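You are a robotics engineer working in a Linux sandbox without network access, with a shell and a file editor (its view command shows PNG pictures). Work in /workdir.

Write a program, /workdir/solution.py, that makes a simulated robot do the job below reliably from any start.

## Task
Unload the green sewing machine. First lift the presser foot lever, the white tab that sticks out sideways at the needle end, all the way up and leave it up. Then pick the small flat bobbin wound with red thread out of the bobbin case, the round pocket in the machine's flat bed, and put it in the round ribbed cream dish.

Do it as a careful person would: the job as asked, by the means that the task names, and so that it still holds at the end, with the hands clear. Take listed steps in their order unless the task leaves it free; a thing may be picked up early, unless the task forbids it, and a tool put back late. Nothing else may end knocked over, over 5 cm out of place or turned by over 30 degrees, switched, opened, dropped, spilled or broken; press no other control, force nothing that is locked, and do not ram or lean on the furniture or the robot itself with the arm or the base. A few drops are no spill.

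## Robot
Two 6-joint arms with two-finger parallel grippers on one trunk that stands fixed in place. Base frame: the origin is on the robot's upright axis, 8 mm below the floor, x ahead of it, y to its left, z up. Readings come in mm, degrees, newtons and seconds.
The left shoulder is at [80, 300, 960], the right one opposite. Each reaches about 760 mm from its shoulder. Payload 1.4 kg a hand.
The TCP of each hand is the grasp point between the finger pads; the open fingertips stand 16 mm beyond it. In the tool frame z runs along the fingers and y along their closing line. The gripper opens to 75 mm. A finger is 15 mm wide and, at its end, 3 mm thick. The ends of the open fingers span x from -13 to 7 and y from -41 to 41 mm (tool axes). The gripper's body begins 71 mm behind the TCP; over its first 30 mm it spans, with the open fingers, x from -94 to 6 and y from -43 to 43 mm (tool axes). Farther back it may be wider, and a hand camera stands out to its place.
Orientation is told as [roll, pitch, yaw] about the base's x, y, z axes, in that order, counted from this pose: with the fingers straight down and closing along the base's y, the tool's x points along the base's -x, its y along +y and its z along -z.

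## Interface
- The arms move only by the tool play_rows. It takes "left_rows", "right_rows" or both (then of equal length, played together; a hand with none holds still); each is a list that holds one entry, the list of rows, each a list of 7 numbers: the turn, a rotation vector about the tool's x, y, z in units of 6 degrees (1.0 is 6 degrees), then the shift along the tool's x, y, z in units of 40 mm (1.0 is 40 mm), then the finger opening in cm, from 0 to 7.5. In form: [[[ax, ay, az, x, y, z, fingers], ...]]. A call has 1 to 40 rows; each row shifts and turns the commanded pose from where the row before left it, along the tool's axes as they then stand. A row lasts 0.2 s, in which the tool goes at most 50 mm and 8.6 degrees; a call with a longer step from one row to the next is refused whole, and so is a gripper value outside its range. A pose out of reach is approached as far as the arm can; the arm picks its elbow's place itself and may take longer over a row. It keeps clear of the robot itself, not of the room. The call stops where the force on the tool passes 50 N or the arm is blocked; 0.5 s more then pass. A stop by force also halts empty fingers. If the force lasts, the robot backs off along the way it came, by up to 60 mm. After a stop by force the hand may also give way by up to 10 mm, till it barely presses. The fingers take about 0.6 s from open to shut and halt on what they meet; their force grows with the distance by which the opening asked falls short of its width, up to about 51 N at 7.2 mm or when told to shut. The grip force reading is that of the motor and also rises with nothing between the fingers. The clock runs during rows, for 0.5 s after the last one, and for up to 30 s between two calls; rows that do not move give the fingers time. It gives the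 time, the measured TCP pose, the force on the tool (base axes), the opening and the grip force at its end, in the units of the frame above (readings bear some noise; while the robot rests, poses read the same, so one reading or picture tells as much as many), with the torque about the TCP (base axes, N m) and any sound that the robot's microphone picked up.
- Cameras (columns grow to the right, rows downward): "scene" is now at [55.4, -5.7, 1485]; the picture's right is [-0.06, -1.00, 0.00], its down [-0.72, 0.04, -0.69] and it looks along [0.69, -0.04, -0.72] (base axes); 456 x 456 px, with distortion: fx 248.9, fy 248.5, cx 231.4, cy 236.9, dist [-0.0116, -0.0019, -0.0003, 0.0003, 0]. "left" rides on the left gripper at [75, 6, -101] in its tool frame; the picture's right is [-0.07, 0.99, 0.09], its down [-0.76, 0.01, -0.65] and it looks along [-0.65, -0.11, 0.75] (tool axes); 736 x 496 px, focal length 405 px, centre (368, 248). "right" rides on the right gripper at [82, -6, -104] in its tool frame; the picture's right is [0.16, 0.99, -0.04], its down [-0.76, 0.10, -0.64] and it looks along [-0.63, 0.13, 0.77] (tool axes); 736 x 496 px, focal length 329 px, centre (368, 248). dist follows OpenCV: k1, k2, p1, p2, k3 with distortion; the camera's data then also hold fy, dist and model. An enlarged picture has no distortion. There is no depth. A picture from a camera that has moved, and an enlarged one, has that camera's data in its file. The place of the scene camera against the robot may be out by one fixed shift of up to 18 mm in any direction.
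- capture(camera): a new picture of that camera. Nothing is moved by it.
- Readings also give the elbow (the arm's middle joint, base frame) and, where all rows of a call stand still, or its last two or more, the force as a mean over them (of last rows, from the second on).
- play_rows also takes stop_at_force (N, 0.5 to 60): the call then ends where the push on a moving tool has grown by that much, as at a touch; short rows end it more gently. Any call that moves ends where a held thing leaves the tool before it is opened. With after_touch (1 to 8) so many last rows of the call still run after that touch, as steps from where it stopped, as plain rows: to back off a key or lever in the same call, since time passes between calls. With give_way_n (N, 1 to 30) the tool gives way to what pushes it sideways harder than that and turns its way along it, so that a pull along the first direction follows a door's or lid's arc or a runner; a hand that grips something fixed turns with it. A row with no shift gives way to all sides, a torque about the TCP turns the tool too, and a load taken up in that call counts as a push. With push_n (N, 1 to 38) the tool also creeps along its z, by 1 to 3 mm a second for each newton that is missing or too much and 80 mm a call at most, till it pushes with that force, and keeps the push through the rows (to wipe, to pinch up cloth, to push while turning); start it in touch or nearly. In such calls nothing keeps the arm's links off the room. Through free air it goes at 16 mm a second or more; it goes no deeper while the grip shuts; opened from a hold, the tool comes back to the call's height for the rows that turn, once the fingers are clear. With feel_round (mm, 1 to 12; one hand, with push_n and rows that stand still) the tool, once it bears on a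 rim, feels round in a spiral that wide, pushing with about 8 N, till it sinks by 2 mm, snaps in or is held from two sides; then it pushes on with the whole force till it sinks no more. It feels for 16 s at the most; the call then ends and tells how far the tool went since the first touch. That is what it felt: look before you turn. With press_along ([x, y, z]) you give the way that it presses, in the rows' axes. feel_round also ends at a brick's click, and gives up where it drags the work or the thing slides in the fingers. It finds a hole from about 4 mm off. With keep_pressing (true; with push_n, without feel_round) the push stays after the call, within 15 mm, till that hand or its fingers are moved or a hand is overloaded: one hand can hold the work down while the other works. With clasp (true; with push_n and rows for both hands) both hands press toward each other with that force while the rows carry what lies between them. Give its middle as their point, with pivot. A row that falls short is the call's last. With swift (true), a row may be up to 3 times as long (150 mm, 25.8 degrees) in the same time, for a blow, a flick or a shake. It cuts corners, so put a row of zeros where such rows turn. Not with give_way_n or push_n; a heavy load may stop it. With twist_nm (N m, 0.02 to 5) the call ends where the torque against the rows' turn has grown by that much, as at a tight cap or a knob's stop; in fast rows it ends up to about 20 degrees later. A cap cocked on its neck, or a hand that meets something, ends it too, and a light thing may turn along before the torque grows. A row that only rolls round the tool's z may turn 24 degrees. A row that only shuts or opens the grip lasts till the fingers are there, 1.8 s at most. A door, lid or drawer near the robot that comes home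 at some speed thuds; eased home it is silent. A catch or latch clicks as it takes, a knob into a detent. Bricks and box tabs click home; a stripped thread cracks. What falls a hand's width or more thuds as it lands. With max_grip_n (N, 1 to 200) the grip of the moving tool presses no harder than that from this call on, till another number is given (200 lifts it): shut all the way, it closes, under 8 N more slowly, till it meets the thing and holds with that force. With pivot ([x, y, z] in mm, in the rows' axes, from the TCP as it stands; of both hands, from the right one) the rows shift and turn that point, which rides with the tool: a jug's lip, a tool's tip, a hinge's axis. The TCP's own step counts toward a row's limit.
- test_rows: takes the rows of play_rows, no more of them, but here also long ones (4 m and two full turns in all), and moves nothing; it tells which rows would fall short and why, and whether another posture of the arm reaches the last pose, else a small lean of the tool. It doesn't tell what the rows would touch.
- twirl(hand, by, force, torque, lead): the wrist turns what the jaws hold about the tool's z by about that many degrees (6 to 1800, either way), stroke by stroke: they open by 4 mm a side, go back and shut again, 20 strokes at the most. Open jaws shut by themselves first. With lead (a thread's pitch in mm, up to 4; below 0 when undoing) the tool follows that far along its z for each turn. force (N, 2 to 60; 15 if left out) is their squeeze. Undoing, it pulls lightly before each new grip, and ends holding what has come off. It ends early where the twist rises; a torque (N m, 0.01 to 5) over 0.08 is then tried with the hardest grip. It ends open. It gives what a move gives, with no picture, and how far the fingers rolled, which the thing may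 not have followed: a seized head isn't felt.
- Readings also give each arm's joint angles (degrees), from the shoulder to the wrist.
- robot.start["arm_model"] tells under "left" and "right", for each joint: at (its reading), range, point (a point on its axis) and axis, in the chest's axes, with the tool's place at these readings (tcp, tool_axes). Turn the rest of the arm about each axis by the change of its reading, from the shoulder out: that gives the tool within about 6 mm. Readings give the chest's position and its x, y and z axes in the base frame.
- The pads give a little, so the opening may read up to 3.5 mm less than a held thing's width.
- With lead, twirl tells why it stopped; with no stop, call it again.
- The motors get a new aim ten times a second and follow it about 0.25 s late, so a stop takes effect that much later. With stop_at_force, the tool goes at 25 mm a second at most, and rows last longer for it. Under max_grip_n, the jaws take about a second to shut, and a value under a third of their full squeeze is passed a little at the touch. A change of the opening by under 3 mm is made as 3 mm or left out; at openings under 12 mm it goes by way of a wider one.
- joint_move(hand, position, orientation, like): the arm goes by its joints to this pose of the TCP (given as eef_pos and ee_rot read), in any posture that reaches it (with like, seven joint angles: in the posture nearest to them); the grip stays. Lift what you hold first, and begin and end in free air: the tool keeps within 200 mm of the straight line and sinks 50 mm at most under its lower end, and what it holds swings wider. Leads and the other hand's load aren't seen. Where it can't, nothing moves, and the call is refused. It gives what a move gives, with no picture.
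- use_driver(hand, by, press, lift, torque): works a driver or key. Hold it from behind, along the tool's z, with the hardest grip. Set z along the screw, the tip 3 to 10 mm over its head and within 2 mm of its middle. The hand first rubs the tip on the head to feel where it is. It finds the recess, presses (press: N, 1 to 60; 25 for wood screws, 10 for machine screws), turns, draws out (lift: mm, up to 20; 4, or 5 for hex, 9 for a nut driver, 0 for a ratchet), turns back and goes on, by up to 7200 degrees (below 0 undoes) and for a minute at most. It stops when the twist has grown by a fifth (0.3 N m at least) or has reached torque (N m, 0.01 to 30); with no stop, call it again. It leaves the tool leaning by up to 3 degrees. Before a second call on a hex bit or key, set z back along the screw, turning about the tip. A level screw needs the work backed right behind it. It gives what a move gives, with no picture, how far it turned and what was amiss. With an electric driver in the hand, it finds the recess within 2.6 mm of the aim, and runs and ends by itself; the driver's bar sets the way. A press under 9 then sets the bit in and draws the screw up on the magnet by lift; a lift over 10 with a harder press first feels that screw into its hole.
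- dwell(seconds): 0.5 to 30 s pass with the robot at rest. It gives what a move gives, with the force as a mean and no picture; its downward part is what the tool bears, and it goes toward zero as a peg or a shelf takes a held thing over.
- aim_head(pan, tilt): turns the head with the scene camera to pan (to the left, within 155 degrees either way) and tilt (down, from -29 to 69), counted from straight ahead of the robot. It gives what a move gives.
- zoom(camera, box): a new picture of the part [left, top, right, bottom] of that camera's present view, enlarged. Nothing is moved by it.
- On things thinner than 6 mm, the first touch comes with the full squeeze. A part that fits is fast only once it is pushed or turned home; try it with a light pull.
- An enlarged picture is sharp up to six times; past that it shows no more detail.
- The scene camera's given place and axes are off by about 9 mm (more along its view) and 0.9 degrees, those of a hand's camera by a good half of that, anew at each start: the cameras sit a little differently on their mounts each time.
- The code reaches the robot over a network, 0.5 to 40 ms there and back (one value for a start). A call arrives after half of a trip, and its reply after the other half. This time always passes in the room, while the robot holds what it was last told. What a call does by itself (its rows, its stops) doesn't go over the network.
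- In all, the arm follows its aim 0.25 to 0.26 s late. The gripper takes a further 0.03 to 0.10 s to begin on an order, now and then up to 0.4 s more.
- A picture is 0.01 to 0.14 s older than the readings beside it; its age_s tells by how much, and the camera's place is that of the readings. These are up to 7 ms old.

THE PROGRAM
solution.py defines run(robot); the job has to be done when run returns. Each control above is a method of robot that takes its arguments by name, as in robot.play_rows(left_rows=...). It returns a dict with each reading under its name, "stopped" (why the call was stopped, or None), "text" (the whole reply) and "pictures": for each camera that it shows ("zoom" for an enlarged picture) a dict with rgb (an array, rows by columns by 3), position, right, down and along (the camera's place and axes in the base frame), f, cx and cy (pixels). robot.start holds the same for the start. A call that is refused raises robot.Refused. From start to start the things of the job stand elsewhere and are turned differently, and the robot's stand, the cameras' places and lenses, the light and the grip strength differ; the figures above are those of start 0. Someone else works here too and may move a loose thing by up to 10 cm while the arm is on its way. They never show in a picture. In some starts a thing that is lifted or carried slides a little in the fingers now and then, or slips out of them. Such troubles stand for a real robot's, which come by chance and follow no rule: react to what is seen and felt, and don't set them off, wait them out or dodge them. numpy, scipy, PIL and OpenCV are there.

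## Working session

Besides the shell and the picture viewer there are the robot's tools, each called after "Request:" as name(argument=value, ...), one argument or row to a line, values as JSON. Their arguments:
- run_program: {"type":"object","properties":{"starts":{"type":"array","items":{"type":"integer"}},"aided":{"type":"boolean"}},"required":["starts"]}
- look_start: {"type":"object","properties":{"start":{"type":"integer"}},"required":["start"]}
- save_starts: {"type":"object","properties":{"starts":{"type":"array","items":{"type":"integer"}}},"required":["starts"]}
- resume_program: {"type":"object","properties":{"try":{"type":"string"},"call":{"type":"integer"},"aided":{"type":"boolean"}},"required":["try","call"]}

Start 0 reads:
time_s: 0.0
left_eef_pos: [397.5, 298.6, 885.2]
left_ee_rot: [-0.3, -0.1, -0.3]
left_force: [0.0, -1.1, -0.3]
left_moment: [0.0, 0.02, 0.03]
left_gripper_width: 75.0
left_grasp_force: 0.1
left_joint angles: [0.1, 26.7, 0.0, 93.2, 60.0, 89.7, -0.2]
left_elbow: [198.9, 300.1, 1196.1]
right_eef_pos: [397.5, -298.9, 884.8]
right_ee_rot: [0.4, -0.2, 0.3]
right_force: [0.0, 0.0, 0.1]
right_moment: [-0.01, 0.01, -0.02]
right_gripper_width: 75.0
right_grasp_force: 0.0
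right_joint angles: [0.0, 26.7, 0.0, 93.4, 59.8, 89.6, -0.3]
right_elbow: [199.1, -300.0, 1196.0]
chest position: [0.1, -0.0, 960.0]
chest axes: [[1.0, 0.0, 0.0], [0.0, 1.0, 0.0], [0.0, 0.0, 1.0]]
head pan, tilt: [-3.2, 46.2]
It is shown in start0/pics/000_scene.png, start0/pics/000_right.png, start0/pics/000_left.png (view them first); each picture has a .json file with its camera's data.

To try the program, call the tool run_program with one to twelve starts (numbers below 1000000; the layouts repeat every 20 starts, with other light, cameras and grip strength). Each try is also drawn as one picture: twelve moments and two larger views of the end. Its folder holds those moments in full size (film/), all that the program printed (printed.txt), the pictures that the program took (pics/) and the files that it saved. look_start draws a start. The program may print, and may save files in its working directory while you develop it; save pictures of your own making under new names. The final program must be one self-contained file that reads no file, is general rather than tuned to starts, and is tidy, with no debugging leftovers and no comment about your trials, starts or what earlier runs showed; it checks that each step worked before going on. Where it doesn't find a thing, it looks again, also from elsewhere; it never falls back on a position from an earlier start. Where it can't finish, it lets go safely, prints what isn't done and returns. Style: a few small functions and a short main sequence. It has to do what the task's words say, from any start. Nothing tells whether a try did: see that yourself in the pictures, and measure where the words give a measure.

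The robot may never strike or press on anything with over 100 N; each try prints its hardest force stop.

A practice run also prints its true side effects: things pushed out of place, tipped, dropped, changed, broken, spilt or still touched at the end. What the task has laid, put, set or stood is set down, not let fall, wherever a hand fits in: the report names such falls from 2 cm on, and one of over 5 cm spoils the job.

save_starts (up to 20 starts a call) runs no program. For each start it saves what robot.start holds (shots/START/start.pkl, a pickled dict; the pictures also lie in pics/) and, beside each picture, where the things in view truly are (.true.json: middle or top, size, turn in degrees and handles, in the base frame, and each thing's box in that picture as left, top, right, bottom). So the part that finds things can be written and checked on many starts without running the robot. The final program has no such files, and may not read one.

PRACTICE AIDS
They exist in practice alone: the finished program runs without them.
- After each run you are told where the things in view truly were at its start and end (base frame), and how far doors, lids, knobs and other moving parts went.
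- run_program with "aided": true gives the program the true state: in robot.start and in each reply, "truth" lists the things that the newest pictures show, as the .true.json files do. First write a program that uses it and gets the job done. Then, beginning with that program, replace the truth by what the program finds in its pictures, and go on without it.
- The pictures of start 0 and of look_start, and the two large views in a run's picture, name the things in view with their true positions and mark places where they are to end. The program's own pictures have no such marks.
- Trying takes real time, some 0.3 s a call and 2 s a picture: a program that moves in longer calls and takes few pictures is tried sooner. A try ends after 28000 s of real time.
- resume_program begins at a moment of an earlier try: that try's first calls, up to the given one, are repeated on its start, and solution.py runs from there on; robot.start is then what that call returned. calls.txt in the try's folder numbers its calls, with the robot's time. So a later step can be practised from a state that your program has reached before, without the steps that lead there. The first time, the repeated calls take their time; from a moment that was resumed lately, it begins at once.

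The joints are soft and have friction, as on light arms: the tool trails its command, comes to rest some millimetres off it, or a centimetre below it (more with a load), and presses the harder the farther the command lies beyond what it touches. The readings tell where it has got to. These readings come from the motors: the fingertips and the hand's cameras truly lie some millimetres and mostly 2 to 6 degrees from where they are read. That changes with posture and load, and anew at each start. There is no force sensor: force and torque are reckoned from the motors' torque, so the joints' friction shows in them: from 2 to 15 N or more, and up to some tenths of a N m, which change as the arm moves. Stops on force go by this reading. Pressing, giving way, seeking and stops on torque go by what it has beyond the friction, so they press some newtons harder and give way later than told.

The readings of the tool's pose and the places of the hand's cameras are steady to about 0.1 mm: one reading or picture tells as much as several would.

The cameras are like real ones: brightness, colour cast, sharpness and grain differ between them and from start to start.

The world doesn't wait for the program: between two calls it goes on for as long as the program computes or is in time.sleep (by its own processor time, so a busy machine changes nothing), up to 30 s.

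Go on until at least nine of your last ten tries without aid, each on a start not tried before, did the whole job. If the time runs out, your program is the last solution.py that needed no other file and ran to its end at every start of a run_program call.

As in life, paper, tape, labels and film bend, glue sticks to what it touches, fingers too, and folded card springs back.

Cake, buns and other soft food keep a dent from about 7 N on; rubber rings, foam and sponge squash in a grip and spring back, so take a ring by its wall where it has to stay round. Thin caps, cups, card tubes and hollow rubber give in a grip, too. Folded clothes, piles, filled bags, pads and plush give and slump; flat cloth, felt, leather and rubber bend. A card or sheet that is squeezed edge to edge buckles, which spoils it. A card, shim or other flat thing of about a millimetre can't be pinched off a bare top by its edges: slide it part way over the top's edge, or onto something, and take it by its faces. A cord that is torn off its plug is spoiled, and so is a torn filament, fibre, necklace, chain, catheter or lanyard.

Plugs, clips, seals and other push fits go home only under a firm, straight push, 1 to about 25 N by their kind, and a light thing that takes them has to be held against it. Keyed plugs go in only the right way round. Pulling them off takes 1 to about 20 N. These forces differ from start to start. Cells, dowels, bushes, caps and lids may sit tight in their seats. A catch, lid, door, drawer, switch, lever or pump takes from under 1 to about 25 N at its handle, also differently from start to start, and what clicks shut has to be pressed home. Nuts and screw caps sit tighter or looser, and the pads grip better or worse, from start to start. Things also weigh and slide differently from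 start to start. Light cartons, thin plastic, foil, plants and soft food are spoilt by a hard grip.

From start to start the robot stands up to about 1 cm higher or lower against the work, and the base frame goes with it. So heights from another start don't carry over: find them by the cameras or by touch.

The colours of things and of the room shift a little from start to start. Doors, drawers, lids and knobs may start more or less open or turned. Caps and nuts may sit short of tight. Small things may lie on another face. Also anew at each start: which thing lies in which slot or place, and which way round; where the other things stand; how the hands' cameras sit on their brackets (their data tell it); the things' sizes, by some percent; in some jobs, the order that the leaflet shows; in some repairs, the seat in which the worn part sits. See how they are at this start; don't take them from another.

```bash
cd /workdir; ls -laR . | head -50; cat start0/pics/*.json
```

```text
.:
total 16
drwxr-xr-x  4 agent agent 4096 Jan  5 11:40 .
drwxr-xr-x 22 root  root  4096 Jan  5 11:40 ..
drwxr-xr-x  2 agent agent 4096 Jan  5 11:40 pics
drwxr-xr-x  3 agent agent 4096 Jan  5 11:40 start0

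./pics:
total 8
drwxr-xr-x 2 agent agent 4096 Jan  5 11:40 .
drwxr-xr-x 4 agent agent 4096 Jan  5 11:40 ..

./start0:
total 12
drwxr-xr-x 3 agent agent 4096 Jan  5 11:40 .
drwxr-xr-x 4 agent agent 4096 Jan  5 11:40 ..
drwxr-xr-x 2 agent agent 4096 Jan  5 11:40 pics

./start0/pics:
total 1120
drwxr-xr-x 2 agent agent   4096 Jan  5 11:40 .
drwxr-xr-x 3 agent agent   4096 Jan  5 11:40 ..
-rw-r--r-- 1 agent agent    196 Jan  1  1970 000_left.json
-rw-r--r-- 1 agent agent 365833 Jan  1  1970 000_left.png
-rw-r--r-- 1 agent agent    196 Jan  1  1970 000_right.json
-rw-r--r-- 1 agent agent 466066 Jan  1  1970 000_right.png
-rw-r--r-- 1 agent agent    275 Jan  1  1970 000_scene.json
-rw-r--r-- 1 agent agent 287622 Jan  1  1970 000_scene.png
{"position": [321.7, 306.3, 985.1], "right": [0.0743, 0.9927, -0.0948], "down": [0.7585, 0.0055, 0.6517], "along": [0.6475, -0.1203, -0.7525], "f": 404.8, "cx": 368.0, "cy": 248.0, "age_s": 0.036}{"position": [315.0, -305.9, 988.3], "right": [-0.1643, 0.9855, 0.0426], "down": [0.7571, 0.0983, 0.6458], "along": [0.6322, 0.1384, -0.7623], "f": 329.3, "cx": 368.0, "cy": 248.0, "age_s": 0.044}{"position": [55.4, -5.7, 1485.0], "right": [-0.0562, -0.9984, 0.0], "down": [-0.7212, 0.0406, -0.6916], "along": [0.6905, -0.0389, -0.7223], "f": 248.9, "cx": 231.4, "cy": 236.9, "fy": 248.5, "dist": [-0.0116, -0.0019, -0.0003, 0.0003, 0], "model": "radial", "age_s": 0.025}
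```

View /workdir/start0/pics/000_scene.png

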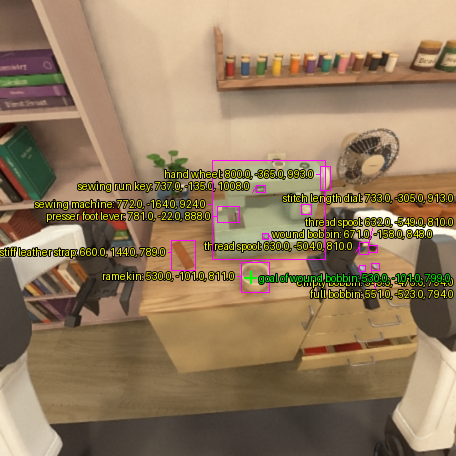

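View /workdir/start0/pics/000_right.png

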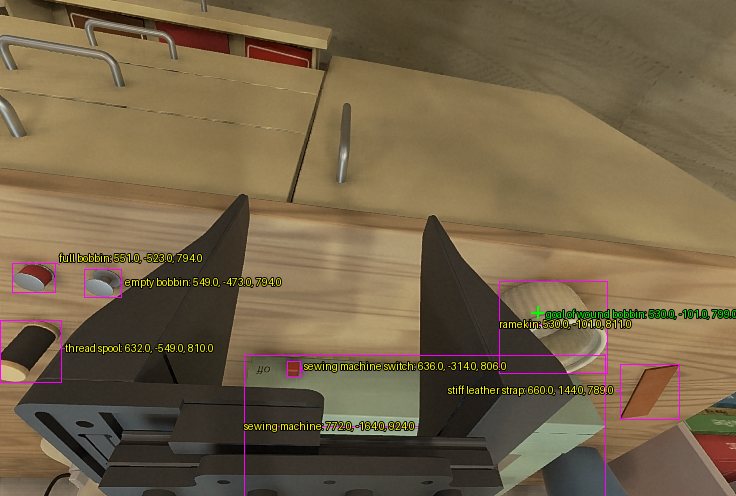

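View /workdir/start0/pics/000_left.png

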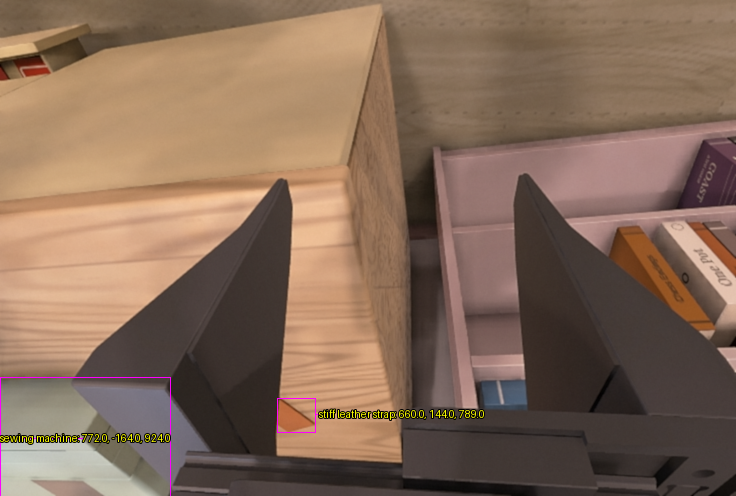

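Request:
save_starts(
  starts=[0,1,2,3,4,5,6,7,8,9,10,11,12,13,14,15,16,17,18,19],
)

```text
shots/0: start.pkl, pics/000_scene.true.json, pics/000_right.true.json, pics/000_left.true.json
shots/1: start.pkl, pics/000_scene.true.json, pics/000_right.true.json, pics/000_left.true.json
shots/2: start.pkl, pics/000_scene.true.json, pics/000_right.true.json, pics/000_left.true.json
shots/3: start.pkl, pics/000_scene.true.json, pics/000_right.true.json, pics/000_left.true.json
shots/4: start.pkl, pics/000_scene.true.json, pics/000_right.true.json, pics/000_left.true.json
shots/5: start.pkl, pics/000_scene.true.json, pics/000_right.true.json, pics/000_left.true.json
shots/6: start.pkl, pics/000_scene.true.json, pics/000_right.true.json, pics/000_left.true.json
shots/7: start.pkl, pics/000_scene.true.json, pics/000_right.true.json, pics/000_left.true.json
shots/8: start.pkl, pics/000_scene.true.json, pics/000_right.true.json, pics/000_left.true.json
shots/9: start.pkl, pics/000_scene.true.json, pics/000_right.true.json, pics/000_left.true.json
shots/10: start.pkl, pics/000_scene.true.json, pics/000_right.true.json, pics/000_left.true.json
shots/11: start.pkl, pics/000_scene.true.json, pics/000_right.true.json, pics/000_left.true.json
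shots/12: start.pkl, pics/000_scene.true.json, pics/000_right.true.json, pics/000_left.true.json
shots/13: start.pkl, pics/000_scene.true.json, pics/000_right.true.json, pics/000_left.true.json
shots/14: start.pkl, pics/000_scene.true.json, pics/000_right.true.json, pics/000_left.true.json
shots/15: start.pkl, pics/000_scene.true.json, pics/000_right.true.json, pics/000_left.true.json
shots/16: start.pkl, pics/000_scene.true.json, pics/000_right.true.json, pics/000_left.true.json
shots/17: start.pkl, pics/000_scene.true.json, pics/000_right.true.json, pics/000_left.true.json
shots/18: start.pkl, pics/000_scene.true.json, pics/000_right.true.json, pics/000_left.true.json
shots/19: start.pkl, pics/000_scene.true.json, pics/000_right.true.json, pics/000_left.true.json
```

```bash
cd /workdir; nproc; free -g; python3 -c "import cv2,scipy,numpy;print(cv2.__version__,scipy.__version__,numpy.__version__)"; pip list 2>/dev/null; which gcc g++ cc
```

```text
2
               total        used        free      shared  buff/cache   available
Mem:               3           0           3           0           0           3
Swap:              0           0           0
4.12.0 1.16.1 2.3.5which: no gcc in (/usr/local/sbin:/usr/local/bin:/usr/sbin:/usr/bin:/sbin:/bin)
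which: no g++ in (/usr/local/sbin:/usr/local/bin:/usr/sbin:/usr/bin:/sbin:/bin)
which: no cc in (/usr/local/sbin:/usr/local/bin:/usr/sbin:/usr/bin:/sbin:/bin)
```

```bash
cd /workdir; ls shots/0 shots/0/pics; cat shots/0/pics/000_scene.true.json; echo; cat shots/0/pics/000_right.true.json; python3 -c "
import pickle
s=pickle.load(open('shots/0/start.pkl','rb'))
for k,v in s.items():
    if k!='pictures': print(k,':',v)
for k,v in s['pictures'].items(): print(k,{a:(b if a!='rgb' else b.shape) for a,b in v.items()})
"
```

```text
shots/0:
pics
start.pkl

shots/0/pics:
000_left.json
000_left.png
000_left.true.json
000_right.json
000_right.png
000_right.true.json
000_scene.json
000_scene.png
000_scene.true.json
{"time_s": 0.0, "things": [{"name": "presser foot lever", "centre": [781.0, -22.0, 888.0], "handles": [[782.0, 2.0, 897.0]], "moves": "slides", "axis": [0.0, 0.0, -1.0], "now": 13.2, "shut_open": [0.0, 13.0], "box": [217, 206, 239, 222]}, {"name": "wound bobbin", "centre": [671.0, -158.0, 848.0], "size": [21.0, 21.0, 12.0], "yaw": 92.0, "tilt": 0, "foot_top_z": [842.0, 854.0], "box": [262, 233, 268, 239]}, {"name": "ramekin", "centre": [530.0, -101.0, 811.0], "size": [91.0, 89.0, 46.0], "yaw": 142.0, "tilt": 0, "foot_top_z": [788.0, 833.0], "box": [241, 262, 269, 292]}, {"name": "empty bobbin", "centre": [549.0, -473.0, 794.0], "size": [21.0, 21.0, 12.0], "yaw": -88.0, "tilt": 0, "foot_top_z": [788.0, 800.0], "box": [359, 265, 365, 271]}, {"name": "sewing machine switch", "centre": [636.0, -314.0, 806.0], "handles": [[634.0, -314.0, 806.0]], "moves": "slides", "axis": [0.0, 0.0, 1.0], "now": -0.0, "shut_open": [0.0, 22.0]}, {"name": "full bobbin", "centre": [551.0, -523.0, 794.0], "size": [21.0, 21.0, 12.0], "yaw": -88.0, "tilt": 0, "foot_top_z": [788.0, 800.0], "box":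 [371, 263, 379, 270]}, {"name": "thread spool", "centre": [630.0, -504.0, 810.0], "size": [28.0, 28.0, 45.0], "yaw": -88.0, "tilt": 0, "foot_top_z": [788.0, 833.0], "box": [359, 242, 368, 254]}, {"name": "stiff leather strap", "centre": [660.0, 144.0, 789.0], "size": [36.0, 140.0, 3.0], "yaw": -63.0, "tilt": 0, "foot_top_z": [788.0, 791.0], "box": [171, 240, 195, 270]}, {"name": "stitch length dial", "centre": [733.0, -305.0, 913.0], "handles": [[731.0, -305.0, 913.0]], "moves": "turns", "axis": [1.0, 0.04, 0.0], "pivot": [742.0, -305.0, 913.0], "now": 0.0, "shut_open": [0.0, 120.0], "box": [301, 204, 311, 214]}, {"name": "thread spool", "centre": [632.0, -549.0, 810.0], "size": [28.0, 28.0, 45.0], "yaw": -88.0, "tilt": 0, "foot_top_z": [788.0, 833.0], "box": [368, 245, 377, 252]}, {"name": "sewing run key", "centre": [737.0, -135.0, 1008.0], "handles": [[733.0, -135.0, 1008.0]], "moves": "slides", "axis": [1.0, 0.04, 0.0], "now": -0.0, "shut_open": [0.0, 3.0], "box": [256, 185, 265, 192]}, {"name": "sewing machine", "centre": [772.0, -164.0, 924.0], "size": [380.0, 270.0, 272.0], "yaw": -88.0, "tilt": 0, "foot_top_z": [788.0, 1060.0], "box": [212, 160, 325, 259]}, {"name": "hand wheel", "centre": [800.0, -365.0, 993.0], "handles": [[800.0, -365.0, 993.0]], "moves": "turns", "axis": [0.04, -1.0, 0.0], "pivot": [799.0, -353.0, 993.0], "now": -0.0, "shut_open": [0.0, 360.0], "box": [320, 166, 330, 190]}]}
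{"time_s": 0.0, "things": [{"name": "presser foot lever", "centre": [781.0, -22.0, 888.0], "handles": [[782.0, 2.0, 897.0]], "moves": "slides", "axis": [0.0, 0.0, -1.0], "now": 13.2, "shut_open": [0.0, 13.0]}, {"name": "wound bobbin", "centre": [671.0, -158.0, 848.0], "size": [21.0, 21.0, 12.0], "yaw": 92.0, "tilt": 0, "foot_top_z": [842.0, 854.0]}, {"name": "ramekin", "centre": [530.0, -101.0, 811.0], "size": [91.0, 89.0, 46.0], "yaw": 142.0, "tilt": 0, "foot_top_z": [788.0, 833.0], "box": [499, 281, 607, 373]}, {"name": "empty bobbin", "centre": [549.0, -473.0, 794.0], "size": [21.0, 21.0, 12.0], "yaw": -88.0, "tilt": 0, "foot_top_z": [788.0, 800.0], "box": [84, 269, 121, 297]}, {"name": "sewing machine switch", "centre": [636.0, -314.0, 806.0], "handles": [[634.0, -314.0, 806.0]], "moves": "slides", "axis": [0.0, 0.0, 1.0], "now": -0.0, "shut_open": [0.0, 22.0], "box": [287, 361, 300, 377]}, {"name": "full bobbin", "centre": [551.0, -523.0, 794.0], "size": [21.0, 21.0, 12.0], "yaw": -88.0, "tilt": 0, "foot_top_z": [788.0, 800.0], "box": [12, 263, 55, 292]}, {"name": "thread spool", "centre": [630.0, -504.0, 810.0], "size": [28.0, 28.0, 45.0], "yaw": -88.0, "tilt": 0, "foot_top_z": [788.0, 833.0]}, {"name": "stiff leather strap", "centre": [660.0, 144.0, 789.0], "size": [36.0, 140.0, 3.0], "yaw": -63.0, "tilt": 0, "foot_top_z": [788.0, 791.0], "box": [620, 364, 679, 419]}, {"name": "stitch length dial", "centre": [733.0, -305.0, 913.0], "handles": [[731.0, -305.0, 913.0]], "moves": "turns", "axis": [1.0, 0.04, 0.0], "pivot": [742.0, -305.0, 913.0], "now": 0.0, "shut_open": [0.0, 120.0]}, {"name": "thread spool", "centre": [632.0, -549.0, 810.0], "size": [28.0, 28.0, 45.0], "yaw": -88.0, "tilt": 0, "foot_top_z": [788.0, 833.0], "box": [0, 320, 61, 382]}, {"name": "sewing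 run key", "centre": [737.0, -135.0, 1008.0], "handles": [[733.0, -135.0, 1008.0]], "moves": "slides", "axis": [1.0, 0.04, 0.0], "now": -0.0, "shut_open": [0.0, 3.0]}, {"name": "sewing machine", "centre": [772.0, -164.0, 924.0], "size": [380.0, 270.0, 272.0], "yaw": -88.0, "tilt": 0, "foot_top_z": [788.0, 1060.0], "box": [244, 355, 605, 496]}, {"name": "hand wheel", "centre": [800.0, -365.0, 993.0], "handles": [[800.0, -365.0, 993.0]], "moves": "turns", "axis": [0.04, -1.0, 0.0], "pivot": [799.0, -353.0, 993.0], "now": -0.0, "shut_open": [0.0, 360.0]}]}stopped : None
text : time_s: 0.0
left_eef_pos: [397.5, 298.6, 885.2]
left_ee_rot: [-0.3, -0.1, -0.3]
left_force: [0.0, -1.1, -0.3]
left_moment: [0.0, 0.02, 0.03]
left_gripper_width: 75.0
left_grasp_force: 0.1
left_joint angles: [0.1, 26.7, 0.0, 93.2, 60.0, 89.7, -0.2]
left_elbow: [198.9, 300.1, 1196.1]
right_eef_pos: [397.5, -298.9, 884.8]
right_ee_rot: [0.4, -0.2, 0.3]
right_force: [0.0, 0.0, 0.1]
right_moment: [-0.01, 0.01, -0.02]
right_gripper_width: 75.0
right_grasp_force: 0.0
right_joint angles: [0.0, 26.7, 0.0, 93.4, 59.8, 89.6, -0.3]
right_elbow: [199.1, -300.0, 1196.0]
chest position: [0.1, -0.0, 960.0]
chest axes: [[1.0, 0.0, 0.0], [0.0, 1.0, 0.0], [0.0, 0.0, 1.0]]
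head pan, tilt: [-3.2, 46.2]
time_s : 0.0
left_eef_pos : [397.5, 298.6, 885.2]
left_ee_rot : [-0.3, -0.1, -0.3]
left_force : [0.0, -1.1, -0.3]
left_moment : [0.0, 0.02, 0.03]
left_gripper_width : 75.0
left_grasp_force : 0.1
left_joint angles : [0.1, 26.7, 0.0, 93.2, 60.0, 89.7, -0.2]
left_elbow : [198.9, 300.1, 1196.1]
right_eef_pos : [397.5, -298.9, 884.8]
right_ee_rot : [0.4, -0.2, 0.3]
right_force : [0.0, 0.0, 0.1]
right_moment : [-0.01, 0.01, -0.02]
right_gripper_width : 75.0
right_grasp_force : 0.0
right_joint angles : [0.0, 26.7, 0.0, 93.4, 59.8, 89.6, -0.3]
right_elbow : [199.1, -300.0, 1196.0]
chest position : [0.1, -0.0, 960.0]
chest axes : [[1.0, 0.0, 0.0], [0.0, 1.0, 0.0], [0.0, 0.0, 1.0]]
head pan, tilt : [-3.2, 46.2]
arm_model : {'left': {'at': [0.13, 26.74, 0.0, 93.18, 60.0, 89.69, -0.2], 'range': [[-148.0, 173.0], [-88.0, 118.0], [0.0, 0.0], [2.0, 175.0], [-88.0, 88.0], [2.0, 178.0], [-118.0, 118.0]], 'point': [[60.0, 300.0, -40.9], [80.0, 299.9, 0.0], [80.0, 299.9, 0.0], [198.8, 299.7, 235.8], [441.1, 299.1, 165.5], [480.6, 299.1, 91.6], [441.2, 299.0, 56.2]], 'axis': [[0.0, 0.0, -1.0], [0.0022, 1.0, 0.0], [0.0, 0.0, 0.0], [0.0022, 1.0, 0.0], [0.0022, 1.0, 0.0], [1.0, -0.0022, 0.0013], [-0.0012, 0.0054, 1.0]], 'slides': [False, False, False, False, False, False, False], 'tcp': [397.4, 298.5, -74.8], 'tool_axes': [[-1.0, 0.0058, -0.0013], [0.0058, 1.0, -0.0054], [0.0012, -0.0054, -1.0]]}, 'right': {'at': [0.01, 26.7, 0.0, 93.35, 59.79, 89.62, -0.26], 'range': [[-148.0, 173.0], [-88.0, 118.0], [0.0, 0.0], [2.0, 175.0], [-88.0, 88.0], [2.0, 178.0], [-118.0, 118.0]], 'point': [[60.0, -300.0, -40.9], [80.0, -300.0, 0.0], [80.0, -300.0, 0.0], [198.6, -300.0, 235.9], [440.7, -299.9, 165.1], [480.4, -299.9, 91.2], [441.0, -299.7, 55.8]], 'axis': [[0.0, 0.0, 1.0],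 [-0.0001, 1.0, 0.0], [0.0, 0.0, 0.0], [-0.0001, 1.0, 0.0], [-0.0001, 1.0, 0.0], [-1.0, -0.0001, -0.0028], [0.0028, 0.0066, -1.0]], 'slides': [False, False, False, False, False, False, False], 'tcp': [397.4, -299.0, -75.3], 'tool_axes': [[-1.0, -0.0046, -0.0028], [-0.0046, 1.0, 0.0066], [0.0028, 0.0066, -1.0]]}}
scene {'position': array([  55.4,   -5.7, 1485. ]), 'right': array([-0.0562, -0.9984,  0.    ]), 'down': array([-0.7212,  0.0406, -0.6916]), 'along': array([ 0.6905, -0.0389, -0.7223]), 'f': 248.9, 'cx': 231.4, 'cy': 236.9, 'fy': 248.5, 'dist': array([-0.0116, -0.0019, -0.0003,  0.0003,  0.    ]), 'model': 'radial', 'age_s': 0.025, 'rgb': (456, 456, 3)}
right {'position': array([ 315. , -305.9,  988.3]), 'right': array([-0.1643,  0.9855,  0.0426]), 'down': array([0.7571, 0.0983, 0.6458]), 'along': array([ 0.6322,  0.1384, -0.7623]), 'f': 329.3, 'cx': 368.0, 'cy': 248.0, 'age_s': 0.044, 'rgb': (496, 736, 3)}
left {'position': array([321.7, 306.3, 985.1]), 'right': array([ 0.0743,  0.9927, -0.0948]), 'down': array([0.7585, 0.0055, 0.6517]), 'along': array([ 0.6475, -0.1203, -0.7525]), 'f': 404.8, 'cx': 368.0, 'cy': 248.0, 'age_s': 0.036, 'rgb': (496, 736, 3)}
```

```bash
cd /workdir; mkdir -p v; python3 -c "
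import pickle,numpy as np,cv2
ims=[]
for i in range(20):
    s=pickle.load(open(f'shots/{i}/start.pkl','rb'))
    im=s['pictures']['scene']['rgb'][:,:,::-1].copy()
    print(i,im.shape,s['head pan, tilt'] if 'head pan, tilt' in s else None, s['pictures']['scene']['f'],s['pictures']['left']['f'],s['pictures']['right']['f'],s['pictures']['left']['rgb'].shape,s['left_eef_pos'],s['right_eef_pos'])
    im=cv2.resize(im,(456,456))
    cv2.putText(im,str(i),(5,25),0,1,(0,255,255),2)
    ims.append(im)
for k in range(2):
  cv2.imwrite(f'v/all{k}.png',np.vstack([np.hstack((ims+ims)[k*12+r*4:k*12+r*4+4]) for r in range(3-k)]))
"
```

```text
0 (456, 456, 3) [-3.2, 46.2] 248.9 404.8 329.3 (496, 736, 3) [397.5, 298.6, 885.2] [397.5, -298.9, 884.8]
1 (456, 456, 3) [27.8, 44.7] 252.8 392.0 365.2 (496, 736, 3) [397.2, 302.4, 885.0] [396.7, -302.3, 884.3]
2 (456, 456, 3) [29.8, 43.3] 247.4 400.5 328.3 (496, 736, 3) [396.6, 298.6, 885.5] [397.9, -302.9, 884.7]
3 (456, 456, 3) [-8.8, 48.1] 221.0 368.9 371.7 (496, 736, 3) [397.5, 297.6, 884.9] [399.6, -299.6, 884.5]
4 (456, 456, 3) [-25.6, 54.1] 226.1 340.7 325.5 (496, 736, 3) [306.3, 300.9, 1033.5] [395.7, -297.3, 884.5]
5 (456, 456, 3) [5.9, 49.6] 219.2 353.9 397.3 (496, 736, 3) [305.8, 298.1, 884.3] [396.5, -302.8, 884.3]
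6 (456, 456, 3) [35.5, 55.9] 248.5 327.0 346.4 (496, 736, 3) [397.3, 302.7, 885.1] [396.6, -302.9, 883.9]
7 (456, 456, 3) [-15.0, 46.4] 215.9 343.2 354.2 (496, 736, 3) [304.8, 298.0, 884.7] [393.3, -303.1, 884.4]
8 (456, 456, 3) [-7.6, 50.0] 244.2 396.4 374.5 (496, 736, 3) [307.5, 302.2, 885.8] [397.9, -299.2, 884.7]
9 (456, 456, 3) [-7.0, 59.2] 248.8 330.1 363.5 (496, 736, 3) [388.5, 222.0, 884.0] [393.9, -299.1, 884.0]
10 (456, 456, 3) [22.0, 53.0] 191.1 360.8 363.3 (496, 736, 3) [397.1, 302.8, 883.9] [396.3, -302.9, 883.9]
11 (456, 456, 3) [-5.9, 53.1] 247.3 335.4 328.2 (496, 736, 3) [398.5, 301.5, 884.8] [397.6, -300.0, 884.4]
12 (456, 456, 3) [30.2, 40.2] 221.5 403.5 334.3 (496, 736, 3) [216.1, 617.1, 881.9] [398.3, -296.5, 883.8]
13 (456, 456, 3) [41.3, 53.0] 233.7 344.9 391.6 (496, 736, 3) [397.1, 299.7, 885.2] [396.2, -302.7, 884.5]
14 (456, 456, 3) [10.2, 55.4] 228.6 385.4 327.0 (496, 736, 3) [394.2, 299.5, 890.3] [397.2, -303.3, 884.2]
15 (456, 456, 3) [6.5, 41.4] 209.8 376.9 339.7 (496, 736, 3) [397.2, 300.7, 884.7] [396.9, -302.1, 884.2]
16 (456, 456, 3) [37.0, 64.2] 205.8 361.0 386.9 (496, 736, 3) [397.9, 299.4, 885.4] [397.0, -301.6, 884.3]
17 (456, 456, 3) [-4.5, 48.8] 208.1 382.2 372.9 (496, 736, 3) [388.8, 221.5, 885.4] [393.8, -299.2, 884.1]
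18 (456, 456, 3) [11.2, 49.4] 215.3 374.9 348.2 (496, 736, 3) [396.0, 301.5, 884.2] [396.9, -299.8, 884.0]
19 (456, 456, 3) [8.8, 44.9] 216.8 365.4 400.9 (496, 736, 3) [396.9, 297.9, 885.8] [397.0, -301.3, 884.6]
```

View /workdir/v/all0.png

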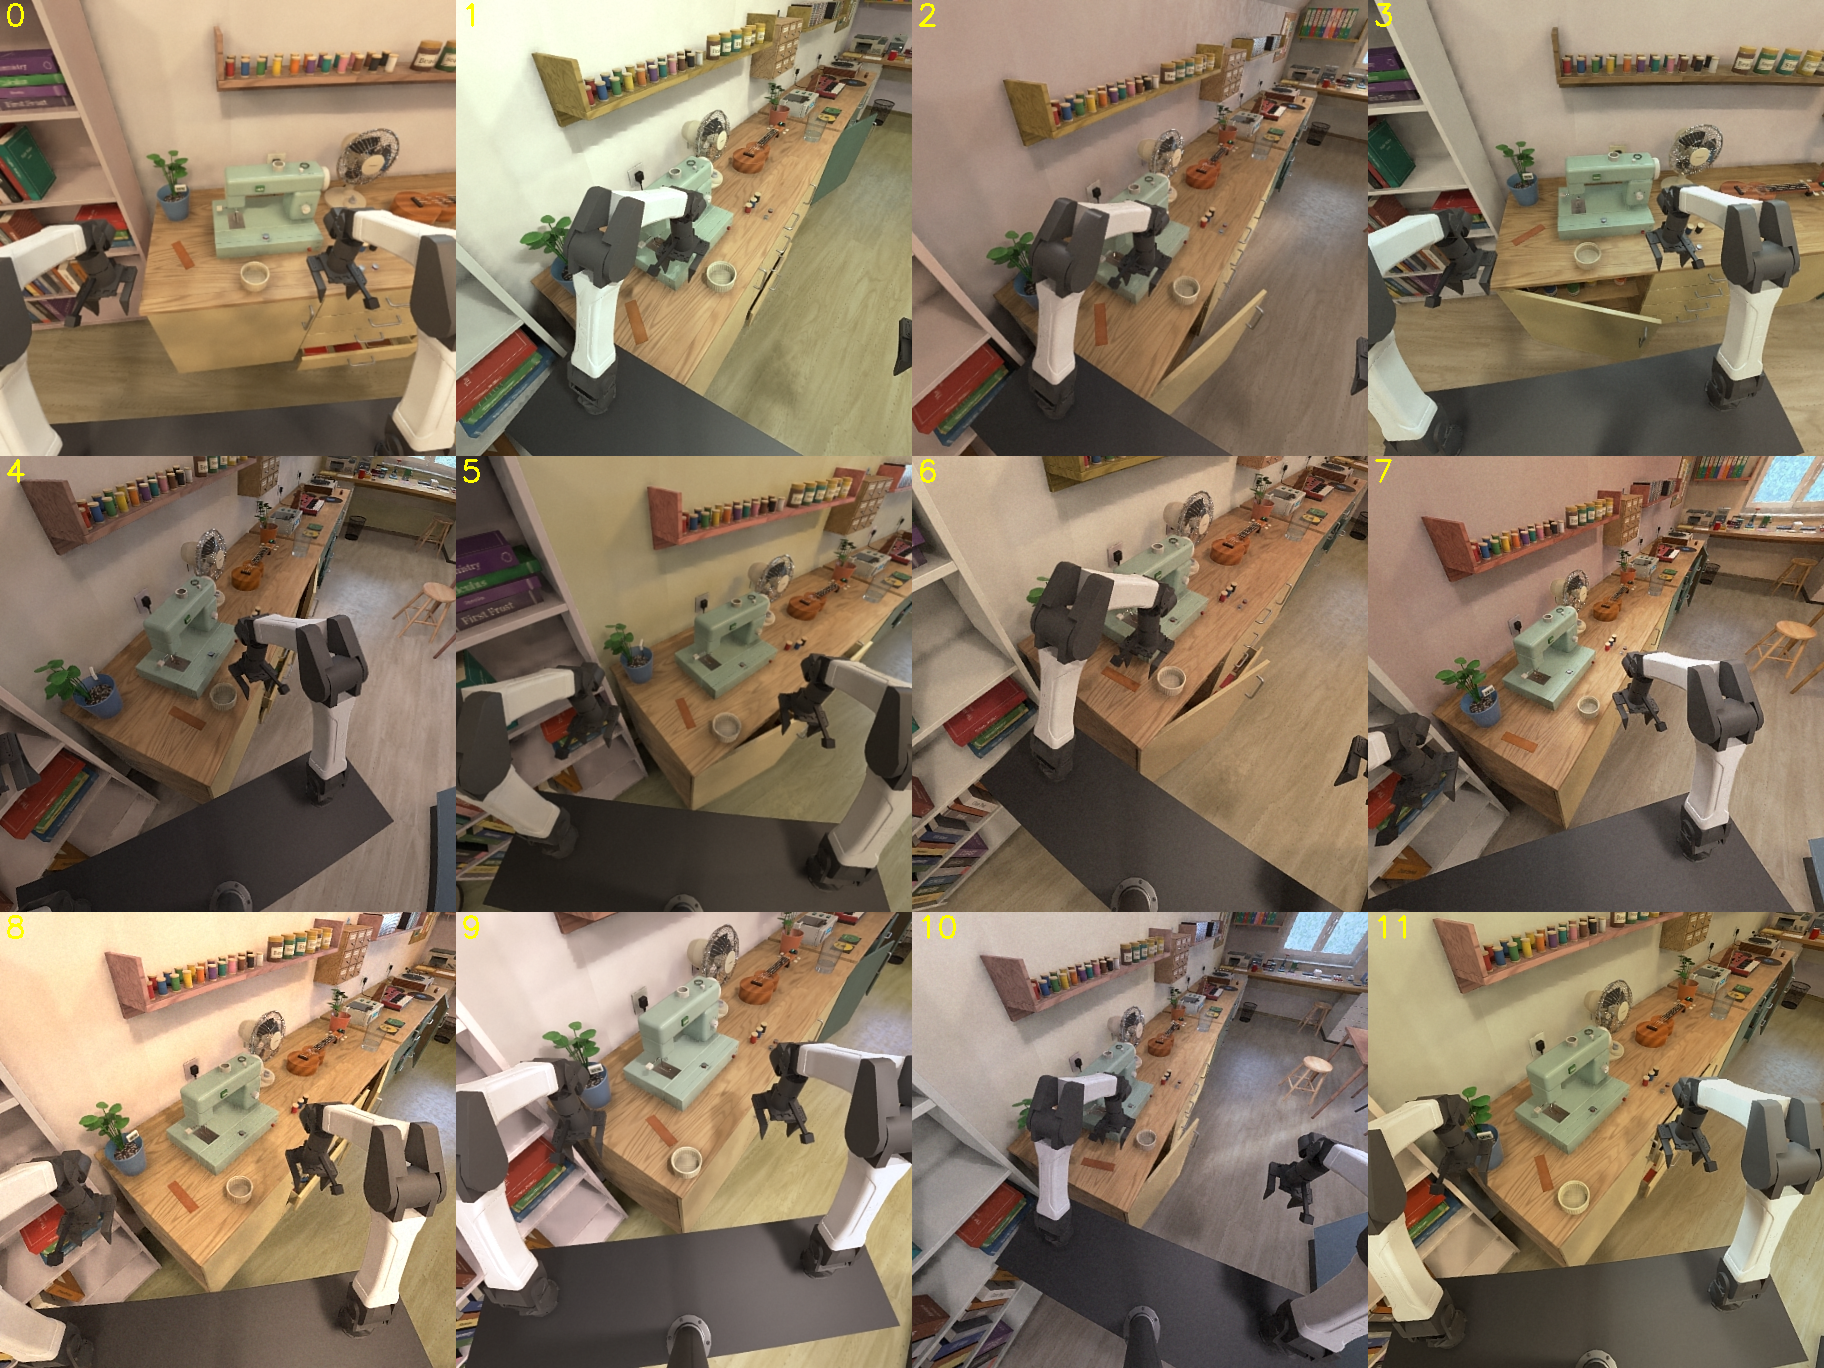

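View /workdir/v/all1.png

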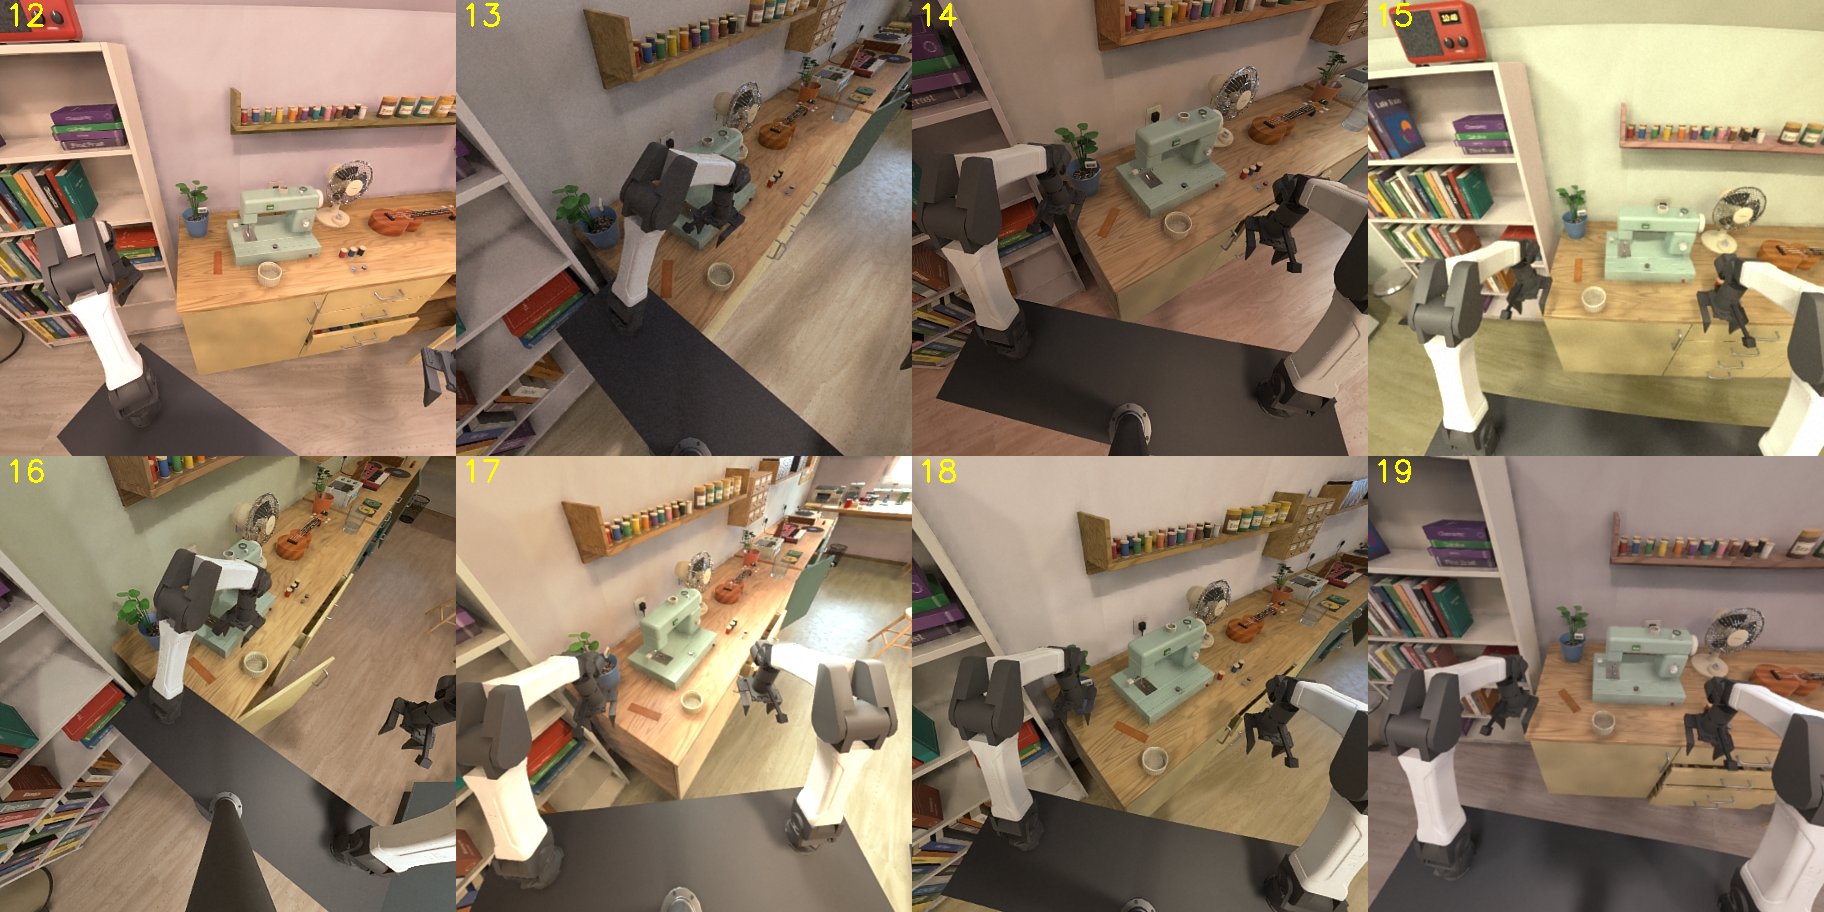

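```bash
cd /workdir; python3 -c "
import json
for i in range(20):
    t=json.load(open(f'shots/{i}/pics/000_scene.true.json'))['things']
    d={x['name']:x for x in t}
    m=d['sewing machine'];l=d['presser foot lever'];b=d['wound bobbin'];r=d['ramekin']
    print(i,'M',m['centre'],m['size'],m['yaw'],m['foot_top_z'],'L',l['centre'],l['handles'],l['now'],l['shut_open'],'B',b['centre'],b['size'],'R',r['centre'],r['size'])
    print('    ',[(x['name'],x['centre']) for x in t if x['name'] not in ('sewing machine','presser foot lever','wound bobbin','ramekin','hand wheel','sewing run key','stitch length dial','sewing machine switch')])
"
```

```text
0 M [772.0, -164.0, 924.0] [380.0, 270.0, 272.0] -88.0 [788.0, 1060.0] L [781.0, -22.0, 888.0] [[782.0, 2.0, 897.0]] 13.2 [0.0, 13.0] B [671.0, -158.0, 848.0] [21.0, 21.0, 12.0] R [530.0, -101.0, 811.0] [91.0, 89.0, 46.0]
     [('empty bobbin', [549.0, -473.0, 794.0]), ('full bobbin', [551.0, -523.0, 794.0]), ('thread spool', [630.0, -504.0, 810.0]), ('stiff leather strap', [660.0, 144.0, 789.0]), ('thread spool', [632.0, -549.0, 810.0])]Traceback (most recent call last):
  File "<string>", line 6, in <module>
    m=d['sewing machine'];l=d['presser foot lever'];b=d['wound bobbin'];r=d['ramekin']
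                                                      ~^^^^^^^^^^^^^^^^
KeyError: 'wound bobbin'
```

```bash
cd /workdir; cat > tr.py <<'E'
import json,numpy as np,pickle
def truth(i):
    d={}
    for c in ('scene','left','right'):
        for x in json.load(open(f'shots/{i}/pics/000_{c}.true.json'))['things']: d.setdefault(x['name'],x)
    return d
def start(i): return pickle.load(open(f'shots/{i}/start.pkl','rb'))
if __name__=='__main__':
  for i in range(20):
    d=truth(i)
    m=d['sewing machine'];a=np.radians(m['yaw']+90)
    R=np.array([[np.cos(a),-np.sin(a),0],[np.sin(a),np.cos(a),0],[0,0,1]])
    o=np.array(m['centre']);o[2]=m['foot_top_z'][0]
    loc=lambda p:np.round(R.T@(np.array(p)-o)).tolist()
    l=d.get('presser foot lever');b=d.get('wound bobbin');r=d.get('ramekin')
    print(i,'M',m['centre'],m['size'],m['yaw']+90,m['foot_top_z'])
    if l: print('   L',l['handles'],loc(l['centre']),loc(l['handles'][0]),l['now'],l['shut_open'], 'dist', [round(np.linalg.norm(np.array(l['handles'][0][:2])-[60,y])) for y in (300,-300)])
    if b: print('   B',b['centre'],loc(b['centre']),b['size'],[round(np.linalg.norm(np.array(b['centre'][:2])-[60,y])) for y in (300,-300)])
    if r: print('   R',r['centre'],loc(r['centre']),r['size'],[round(np.linalg.norm(np.array(r['centre'][:2])-[60,y])) for y in (300,-300)])
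    print('   sh', loc([60,300,960]),loc([60,-300,960]))
E
python3 tr.py
```

```text
0 M [772.0, -164.0, 924.0] [380.0, 270.0, 272.0] 2.0 [788.0, 1060.0]
   L [[782.0, 2.0, 897.0]] [14.0, 142.0, 100.0] [16.0, 166.0, 109.0] 13.2 [0.0, 13.0] dist [781, 783]
   B [671.0, -158.0, 848.0] [-101.0, 10.0, 60.0] [21.0, 21.0, 12.0] [764, 627]
   R [530.0, -101.0, 811.0] [-240.0, 71.0, 23.0] [91.0, 89.0, 46.0] [618, 510]
   sh [-695.0, 489.0, 172.0] [-716.0, -111.0, 172.0]
1 M [605.0, 428.0, 910.0] [380.0, 270.0, 272.0] 83.0 [774.0, 1046.0]
   L [[443.0, 464.0, 883.0]] [14.0, 141.0, 100.0] [16.0, 165.0, 109.0] 13.2 [0.0, 13.0] dist [417, 855]
   R [505.0, 205.0, 797.0] [-234.0, 72.0, 23.0] [97.0, 94.0, 46.0] [455, 673]
   sh [-193.0, 525.0, 186.0] [-789.0, 452.0, 186.0]
2 M [596.0, 433.0, 909.0] [380.0, 270.0, 272.0] 87.0 [773.0, 1045.0]
   L [[432.0, 460.0, 882.0]] [16.0, 141.0, 100.0] [18.0, 165.0, 109.0] 13.2 [0.0, 13.0] dist [405, 846]
   B [580.0, 334.0, 833.0] [-100.0, 11.0, 60.0] [21.0, 21.0, 12.0] [521, 820]
   R [516.0, 189.0, 797.0] [-248.0, 67.0, 24.0] [86.0, 84.0, 48.0] [469, 669]
   sh [-161.0, 528.0, 187.0] [-760.0, 497.0, 187.0]
3 M [760.0, -139.0, 923.0] [380.0, 270.0, 272.0] -2.0 [787.0, 1059.0]
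   L [[782.0, 26.0, 896.0]] [14.0, 142.0, 101.0] [16.0, 166.0, 109.0] 13.2 [0.0, 13.0] dist [772, 792]
   R [526.0, -46.0, 810.0] [-237.0, 85.0, 23.0] [95.0, 93.0, 44.0] [580, 531]
   sh [-715.0, 414.0, 173.0] [-694.0, -185.0, 173.0]
4 M [737.0, -174.0, 924.0] [380.0, 270.0, 272.0] 41.0 [788.0, 1060.0]
   L [[642.0, -38.0, 897.0]] [15.0, 141.0, 100.0] [18.0, 165.0, 109.0] 13.2 [0.0, 13.0] dist [673, 638]
   B [655.0, -232.0, 848.0] [-100.0, 10.0, 60.0] [21.0, 21.0, 12.0] [798, 599]
   R [470.0, -205.0, 811.0] [-222.0, 152.0, 23.0] [96.0, 93.0, 47.0] [650, 421]
   sh [-200.0, 802.0, 172.0] [-594.0, 349.0, 172.0]Traceback (most recent call last):
  File "/workdir/tr.py", line 11, in <module>
    m=d['sewing machine'];a=np.radians(m['yaw']+90)
      ~^^^^^^^^^^^^^^^^^^
KeyError: 'sewing machine'
```

```bash
cd /workdir; cat shots/5/pics/000_scene.true.json; for i in $(seq 0 19); do echo $i $(python3 -c "
from tr import *
print(list(truth($i)))"); done
```

```text
{"time_s": 0.0, "things": [{"name": "presser foot lever", "centre": [713.0, 9.0, 884.0], "handles": [[698.0, 28.0, 892.0]], "moves": "slides", "axis": [0.0, 0.0, -1.0], "now": 13.2, "shut_open": [0.0, 13.0], "box": [236, 195, 257, 208]}, {"name": "ramekin", "centre": [439.0, -99.0, 806.0], "size": [97.0, 94.0, 46.0], "yaw": -154.0, "tilt": 0, "foot_top_z": [784.0, 829.0], "box": [256, 257, 286, 287]}, {"name": "book", "centre": [463.0, 488.0, 775.0], "size": [230.0, 132.0, 41.0], "yaw": -48.0, "tilt": 0, "foot_top_z": [755.0, 796.0], "box": [84, 237, 143, 289]}, {"name": "book", "centre": [462.0, 489.0, 738.0], "size": [182.0, 143.0, 33.0], "yaw": -46.0, "tilt": 0, "foot_top_z": [721.0, 755.0], "box": [101, 278, 118, 289]}, {"name": "book", "centre": [463.0, 488.0, 710.0], "size": [186.0, 144.0, 23.0], "yaw": -48.0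, "tilt": 0, "foot_top_z": [698.0, 721.0], "box": [105, 264, 151, 291]}, {"name": "book", "centre": [461.0, 490.0, 680.0], "size": [250.0, 162.0, 37.0], "yaw": -46.0, "tilt": 0, "foot_top_z": [662.0, 698.0], "box": [95, 264, 161, 298]}, {"name": "book", "centre": [345.0, 570.0, 1051.0], "size": [33.0, 144.0, 199.0], "yaw": -46.0, "tilt": 0, "foot_top_z": [952.0, 1151.0], "box": [-7, 192, 63, 275]}, {"name": "stiff leather strap", "centre": [502.0, 50.0, 785.0], "size": [36.0, 140.0, 3.0], "yaw": -65.0, "tilt": 0, "foot_top_z": [784.0, 787.0], "box": [219, 241, 240, 274]}, {"name": "book", "centre": [327.0, 598.0, 1064.0], "size": [25.0, 158.0, 225.0], "yaw": -46.0, "tilt": 0, "foot_top_z": [952.0, 1176.0], "box": [-16, 199, -5, 231]}, {"name": "potted money plant", "centre": [673.0, 287.0, 909.0], "size": [152.0, 176.0, 251.0], "yaw": 5.0, "tilt": 0, "foot_top_z": [784.0, 1034.0], "box": [147, 167, 197, 228]}, {"name": "sewing run key", "centre": [754.0, -105.0, 1004.0], "handles": [[752.0, -107.0, 1004.0]], "moves": "slides", "axis": [0.72, 0.69, 0.0], "now": -0.0, "shut_open": [0.0, 3.0], "box": [273, 167, 281, 175]}, {"name": "book", "centre": [466.0, 486.0, 1258.0], "size": [181.0, 157.0, 33.0], "yaw": -45.0, "tilt": 0, "foot_top_z": [1242.0, 1275.0], "box": [-15, 132, 88, 177]}]}0 ['presser foot lever', 'wound bobbin', 'ramekin', 'empty bobbin', 'sewing machine switch', 'full bobbin', 'thread spool', 'stiff leather strap', 'stitch length dial', 'sewing run key', 'sewing machine', 'hand wheel']
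1 ['presser foot lever', 'ramekin', 'needle bar', 'stiff leather strap', 'sewing machine', 'potted money plant', 'stitch length dial', 'hand wheel']
2 ['presser foot lever', 'wound bobbin', 'ramekin', 'needle bar', 'stiff leather strap', 'sewing machine', 'potted money plant', 'hand wheel']
3 ['presser foot lever', 'ramekin', 'empty bobbin', 'sewing machine switch', 'full bobbin', 'thread spool', 'stitch length dial', 'stiff leather strap', 'hand wheel', 'sewing machine', 'sewing run key', 'top craft sideboard drawer', 'craft paint pot']
4 ['presser foot lever', 'wound bobbin', 'ramekin', 'stiff leather strap', 'book', 'needle bar', 'sewing run key', 'sewing machine', 'potted money plant', 'stitch length dial', 'bobbin winder switch']
5 ['presser foot lever', 'ramekin', 'book', 'stiff leather strap', 'potted money plant', 'sewing run key']
6 ['presser foot lever', 'wound bobbin', 'ramekin', 'stiff leather strap', 'needle bar', 'potted money plant', 'sewing run key', 'sewing machine', 'stitch length dial']
7 ['presser foot lever', 'ramekin', 'book', 'stiff leather strap', 'potted money plant']
8 ['presser foot lever', 'ramekin', 'book', 'stiff leather strap', 'potted money plant', 'sewing run key', 'stitch length dial', 'sewing machine']
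9 ['presser foot lever', 'wound bobbin', 'ramekin', 'stiff leather strap', 'book', 'potted money plant', 'sewing run key']
10 ['presser foot lever', 'ramekin', 'stiff leather strap', 'needle bar', 'potted money plant', 'sewing machine', 'stitch length dial']
11 ['presser foot lever', 'wound bobbin', 'ramekin', 'potted money plant', 'stiff leather strap', 'book', 'needle bar', 'sewing machine switch', 'sewing run key']
12 ['presser foot lever', 'ramekin', 'stiff leather strap']
13 ['presser foot lever', 'wound bobbin', 'ramekin', 'needle bar', 'stiff leather strap', 'sewing machine', 'potted money plant', 'hand wheel']
14 ['presser foot lever', 'wound bobbin', 'ramekin', 'stiff leather strap', 'potted money plant', 'book', 'needle bar', 'sewing machine switch', 'empty bobbin']
15 ['presser foot lever', 'ramekin', 'full bobbin', 'sewing machine switch', 'thread spool', 'stiff leather strap', 'stitch length dial', 'hand wheel', 'sewing machine', 'sewing run key']
16 ['presser foot lever', 'wound bobbin', 'ramekin', 'needle bar', 'stiff leather strap', 'sewing machine', 'potted money plant', 'hand wheel']
17 ['presser foot lever', 'ramekin', 'stiff leather strap', 'potted money plant', 'book']
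18 ['presser foot lever', 'wound bobbin', 'ramekin', 'potted money plant', 'stiff leather strap', 'needle bar', 'book', 'sewing machine switch', 'sewing run key', 'thread spool', 'sewing machine']
19 ['presser foot lever', 'wound bobbin', 'ramekin', 'sewing machine switch', 'full bobbin', 'stiff leather strap', 'thread spool', 'stitch length dial', 'sewing run key', 'sewing machine', 'hand wheel']
```

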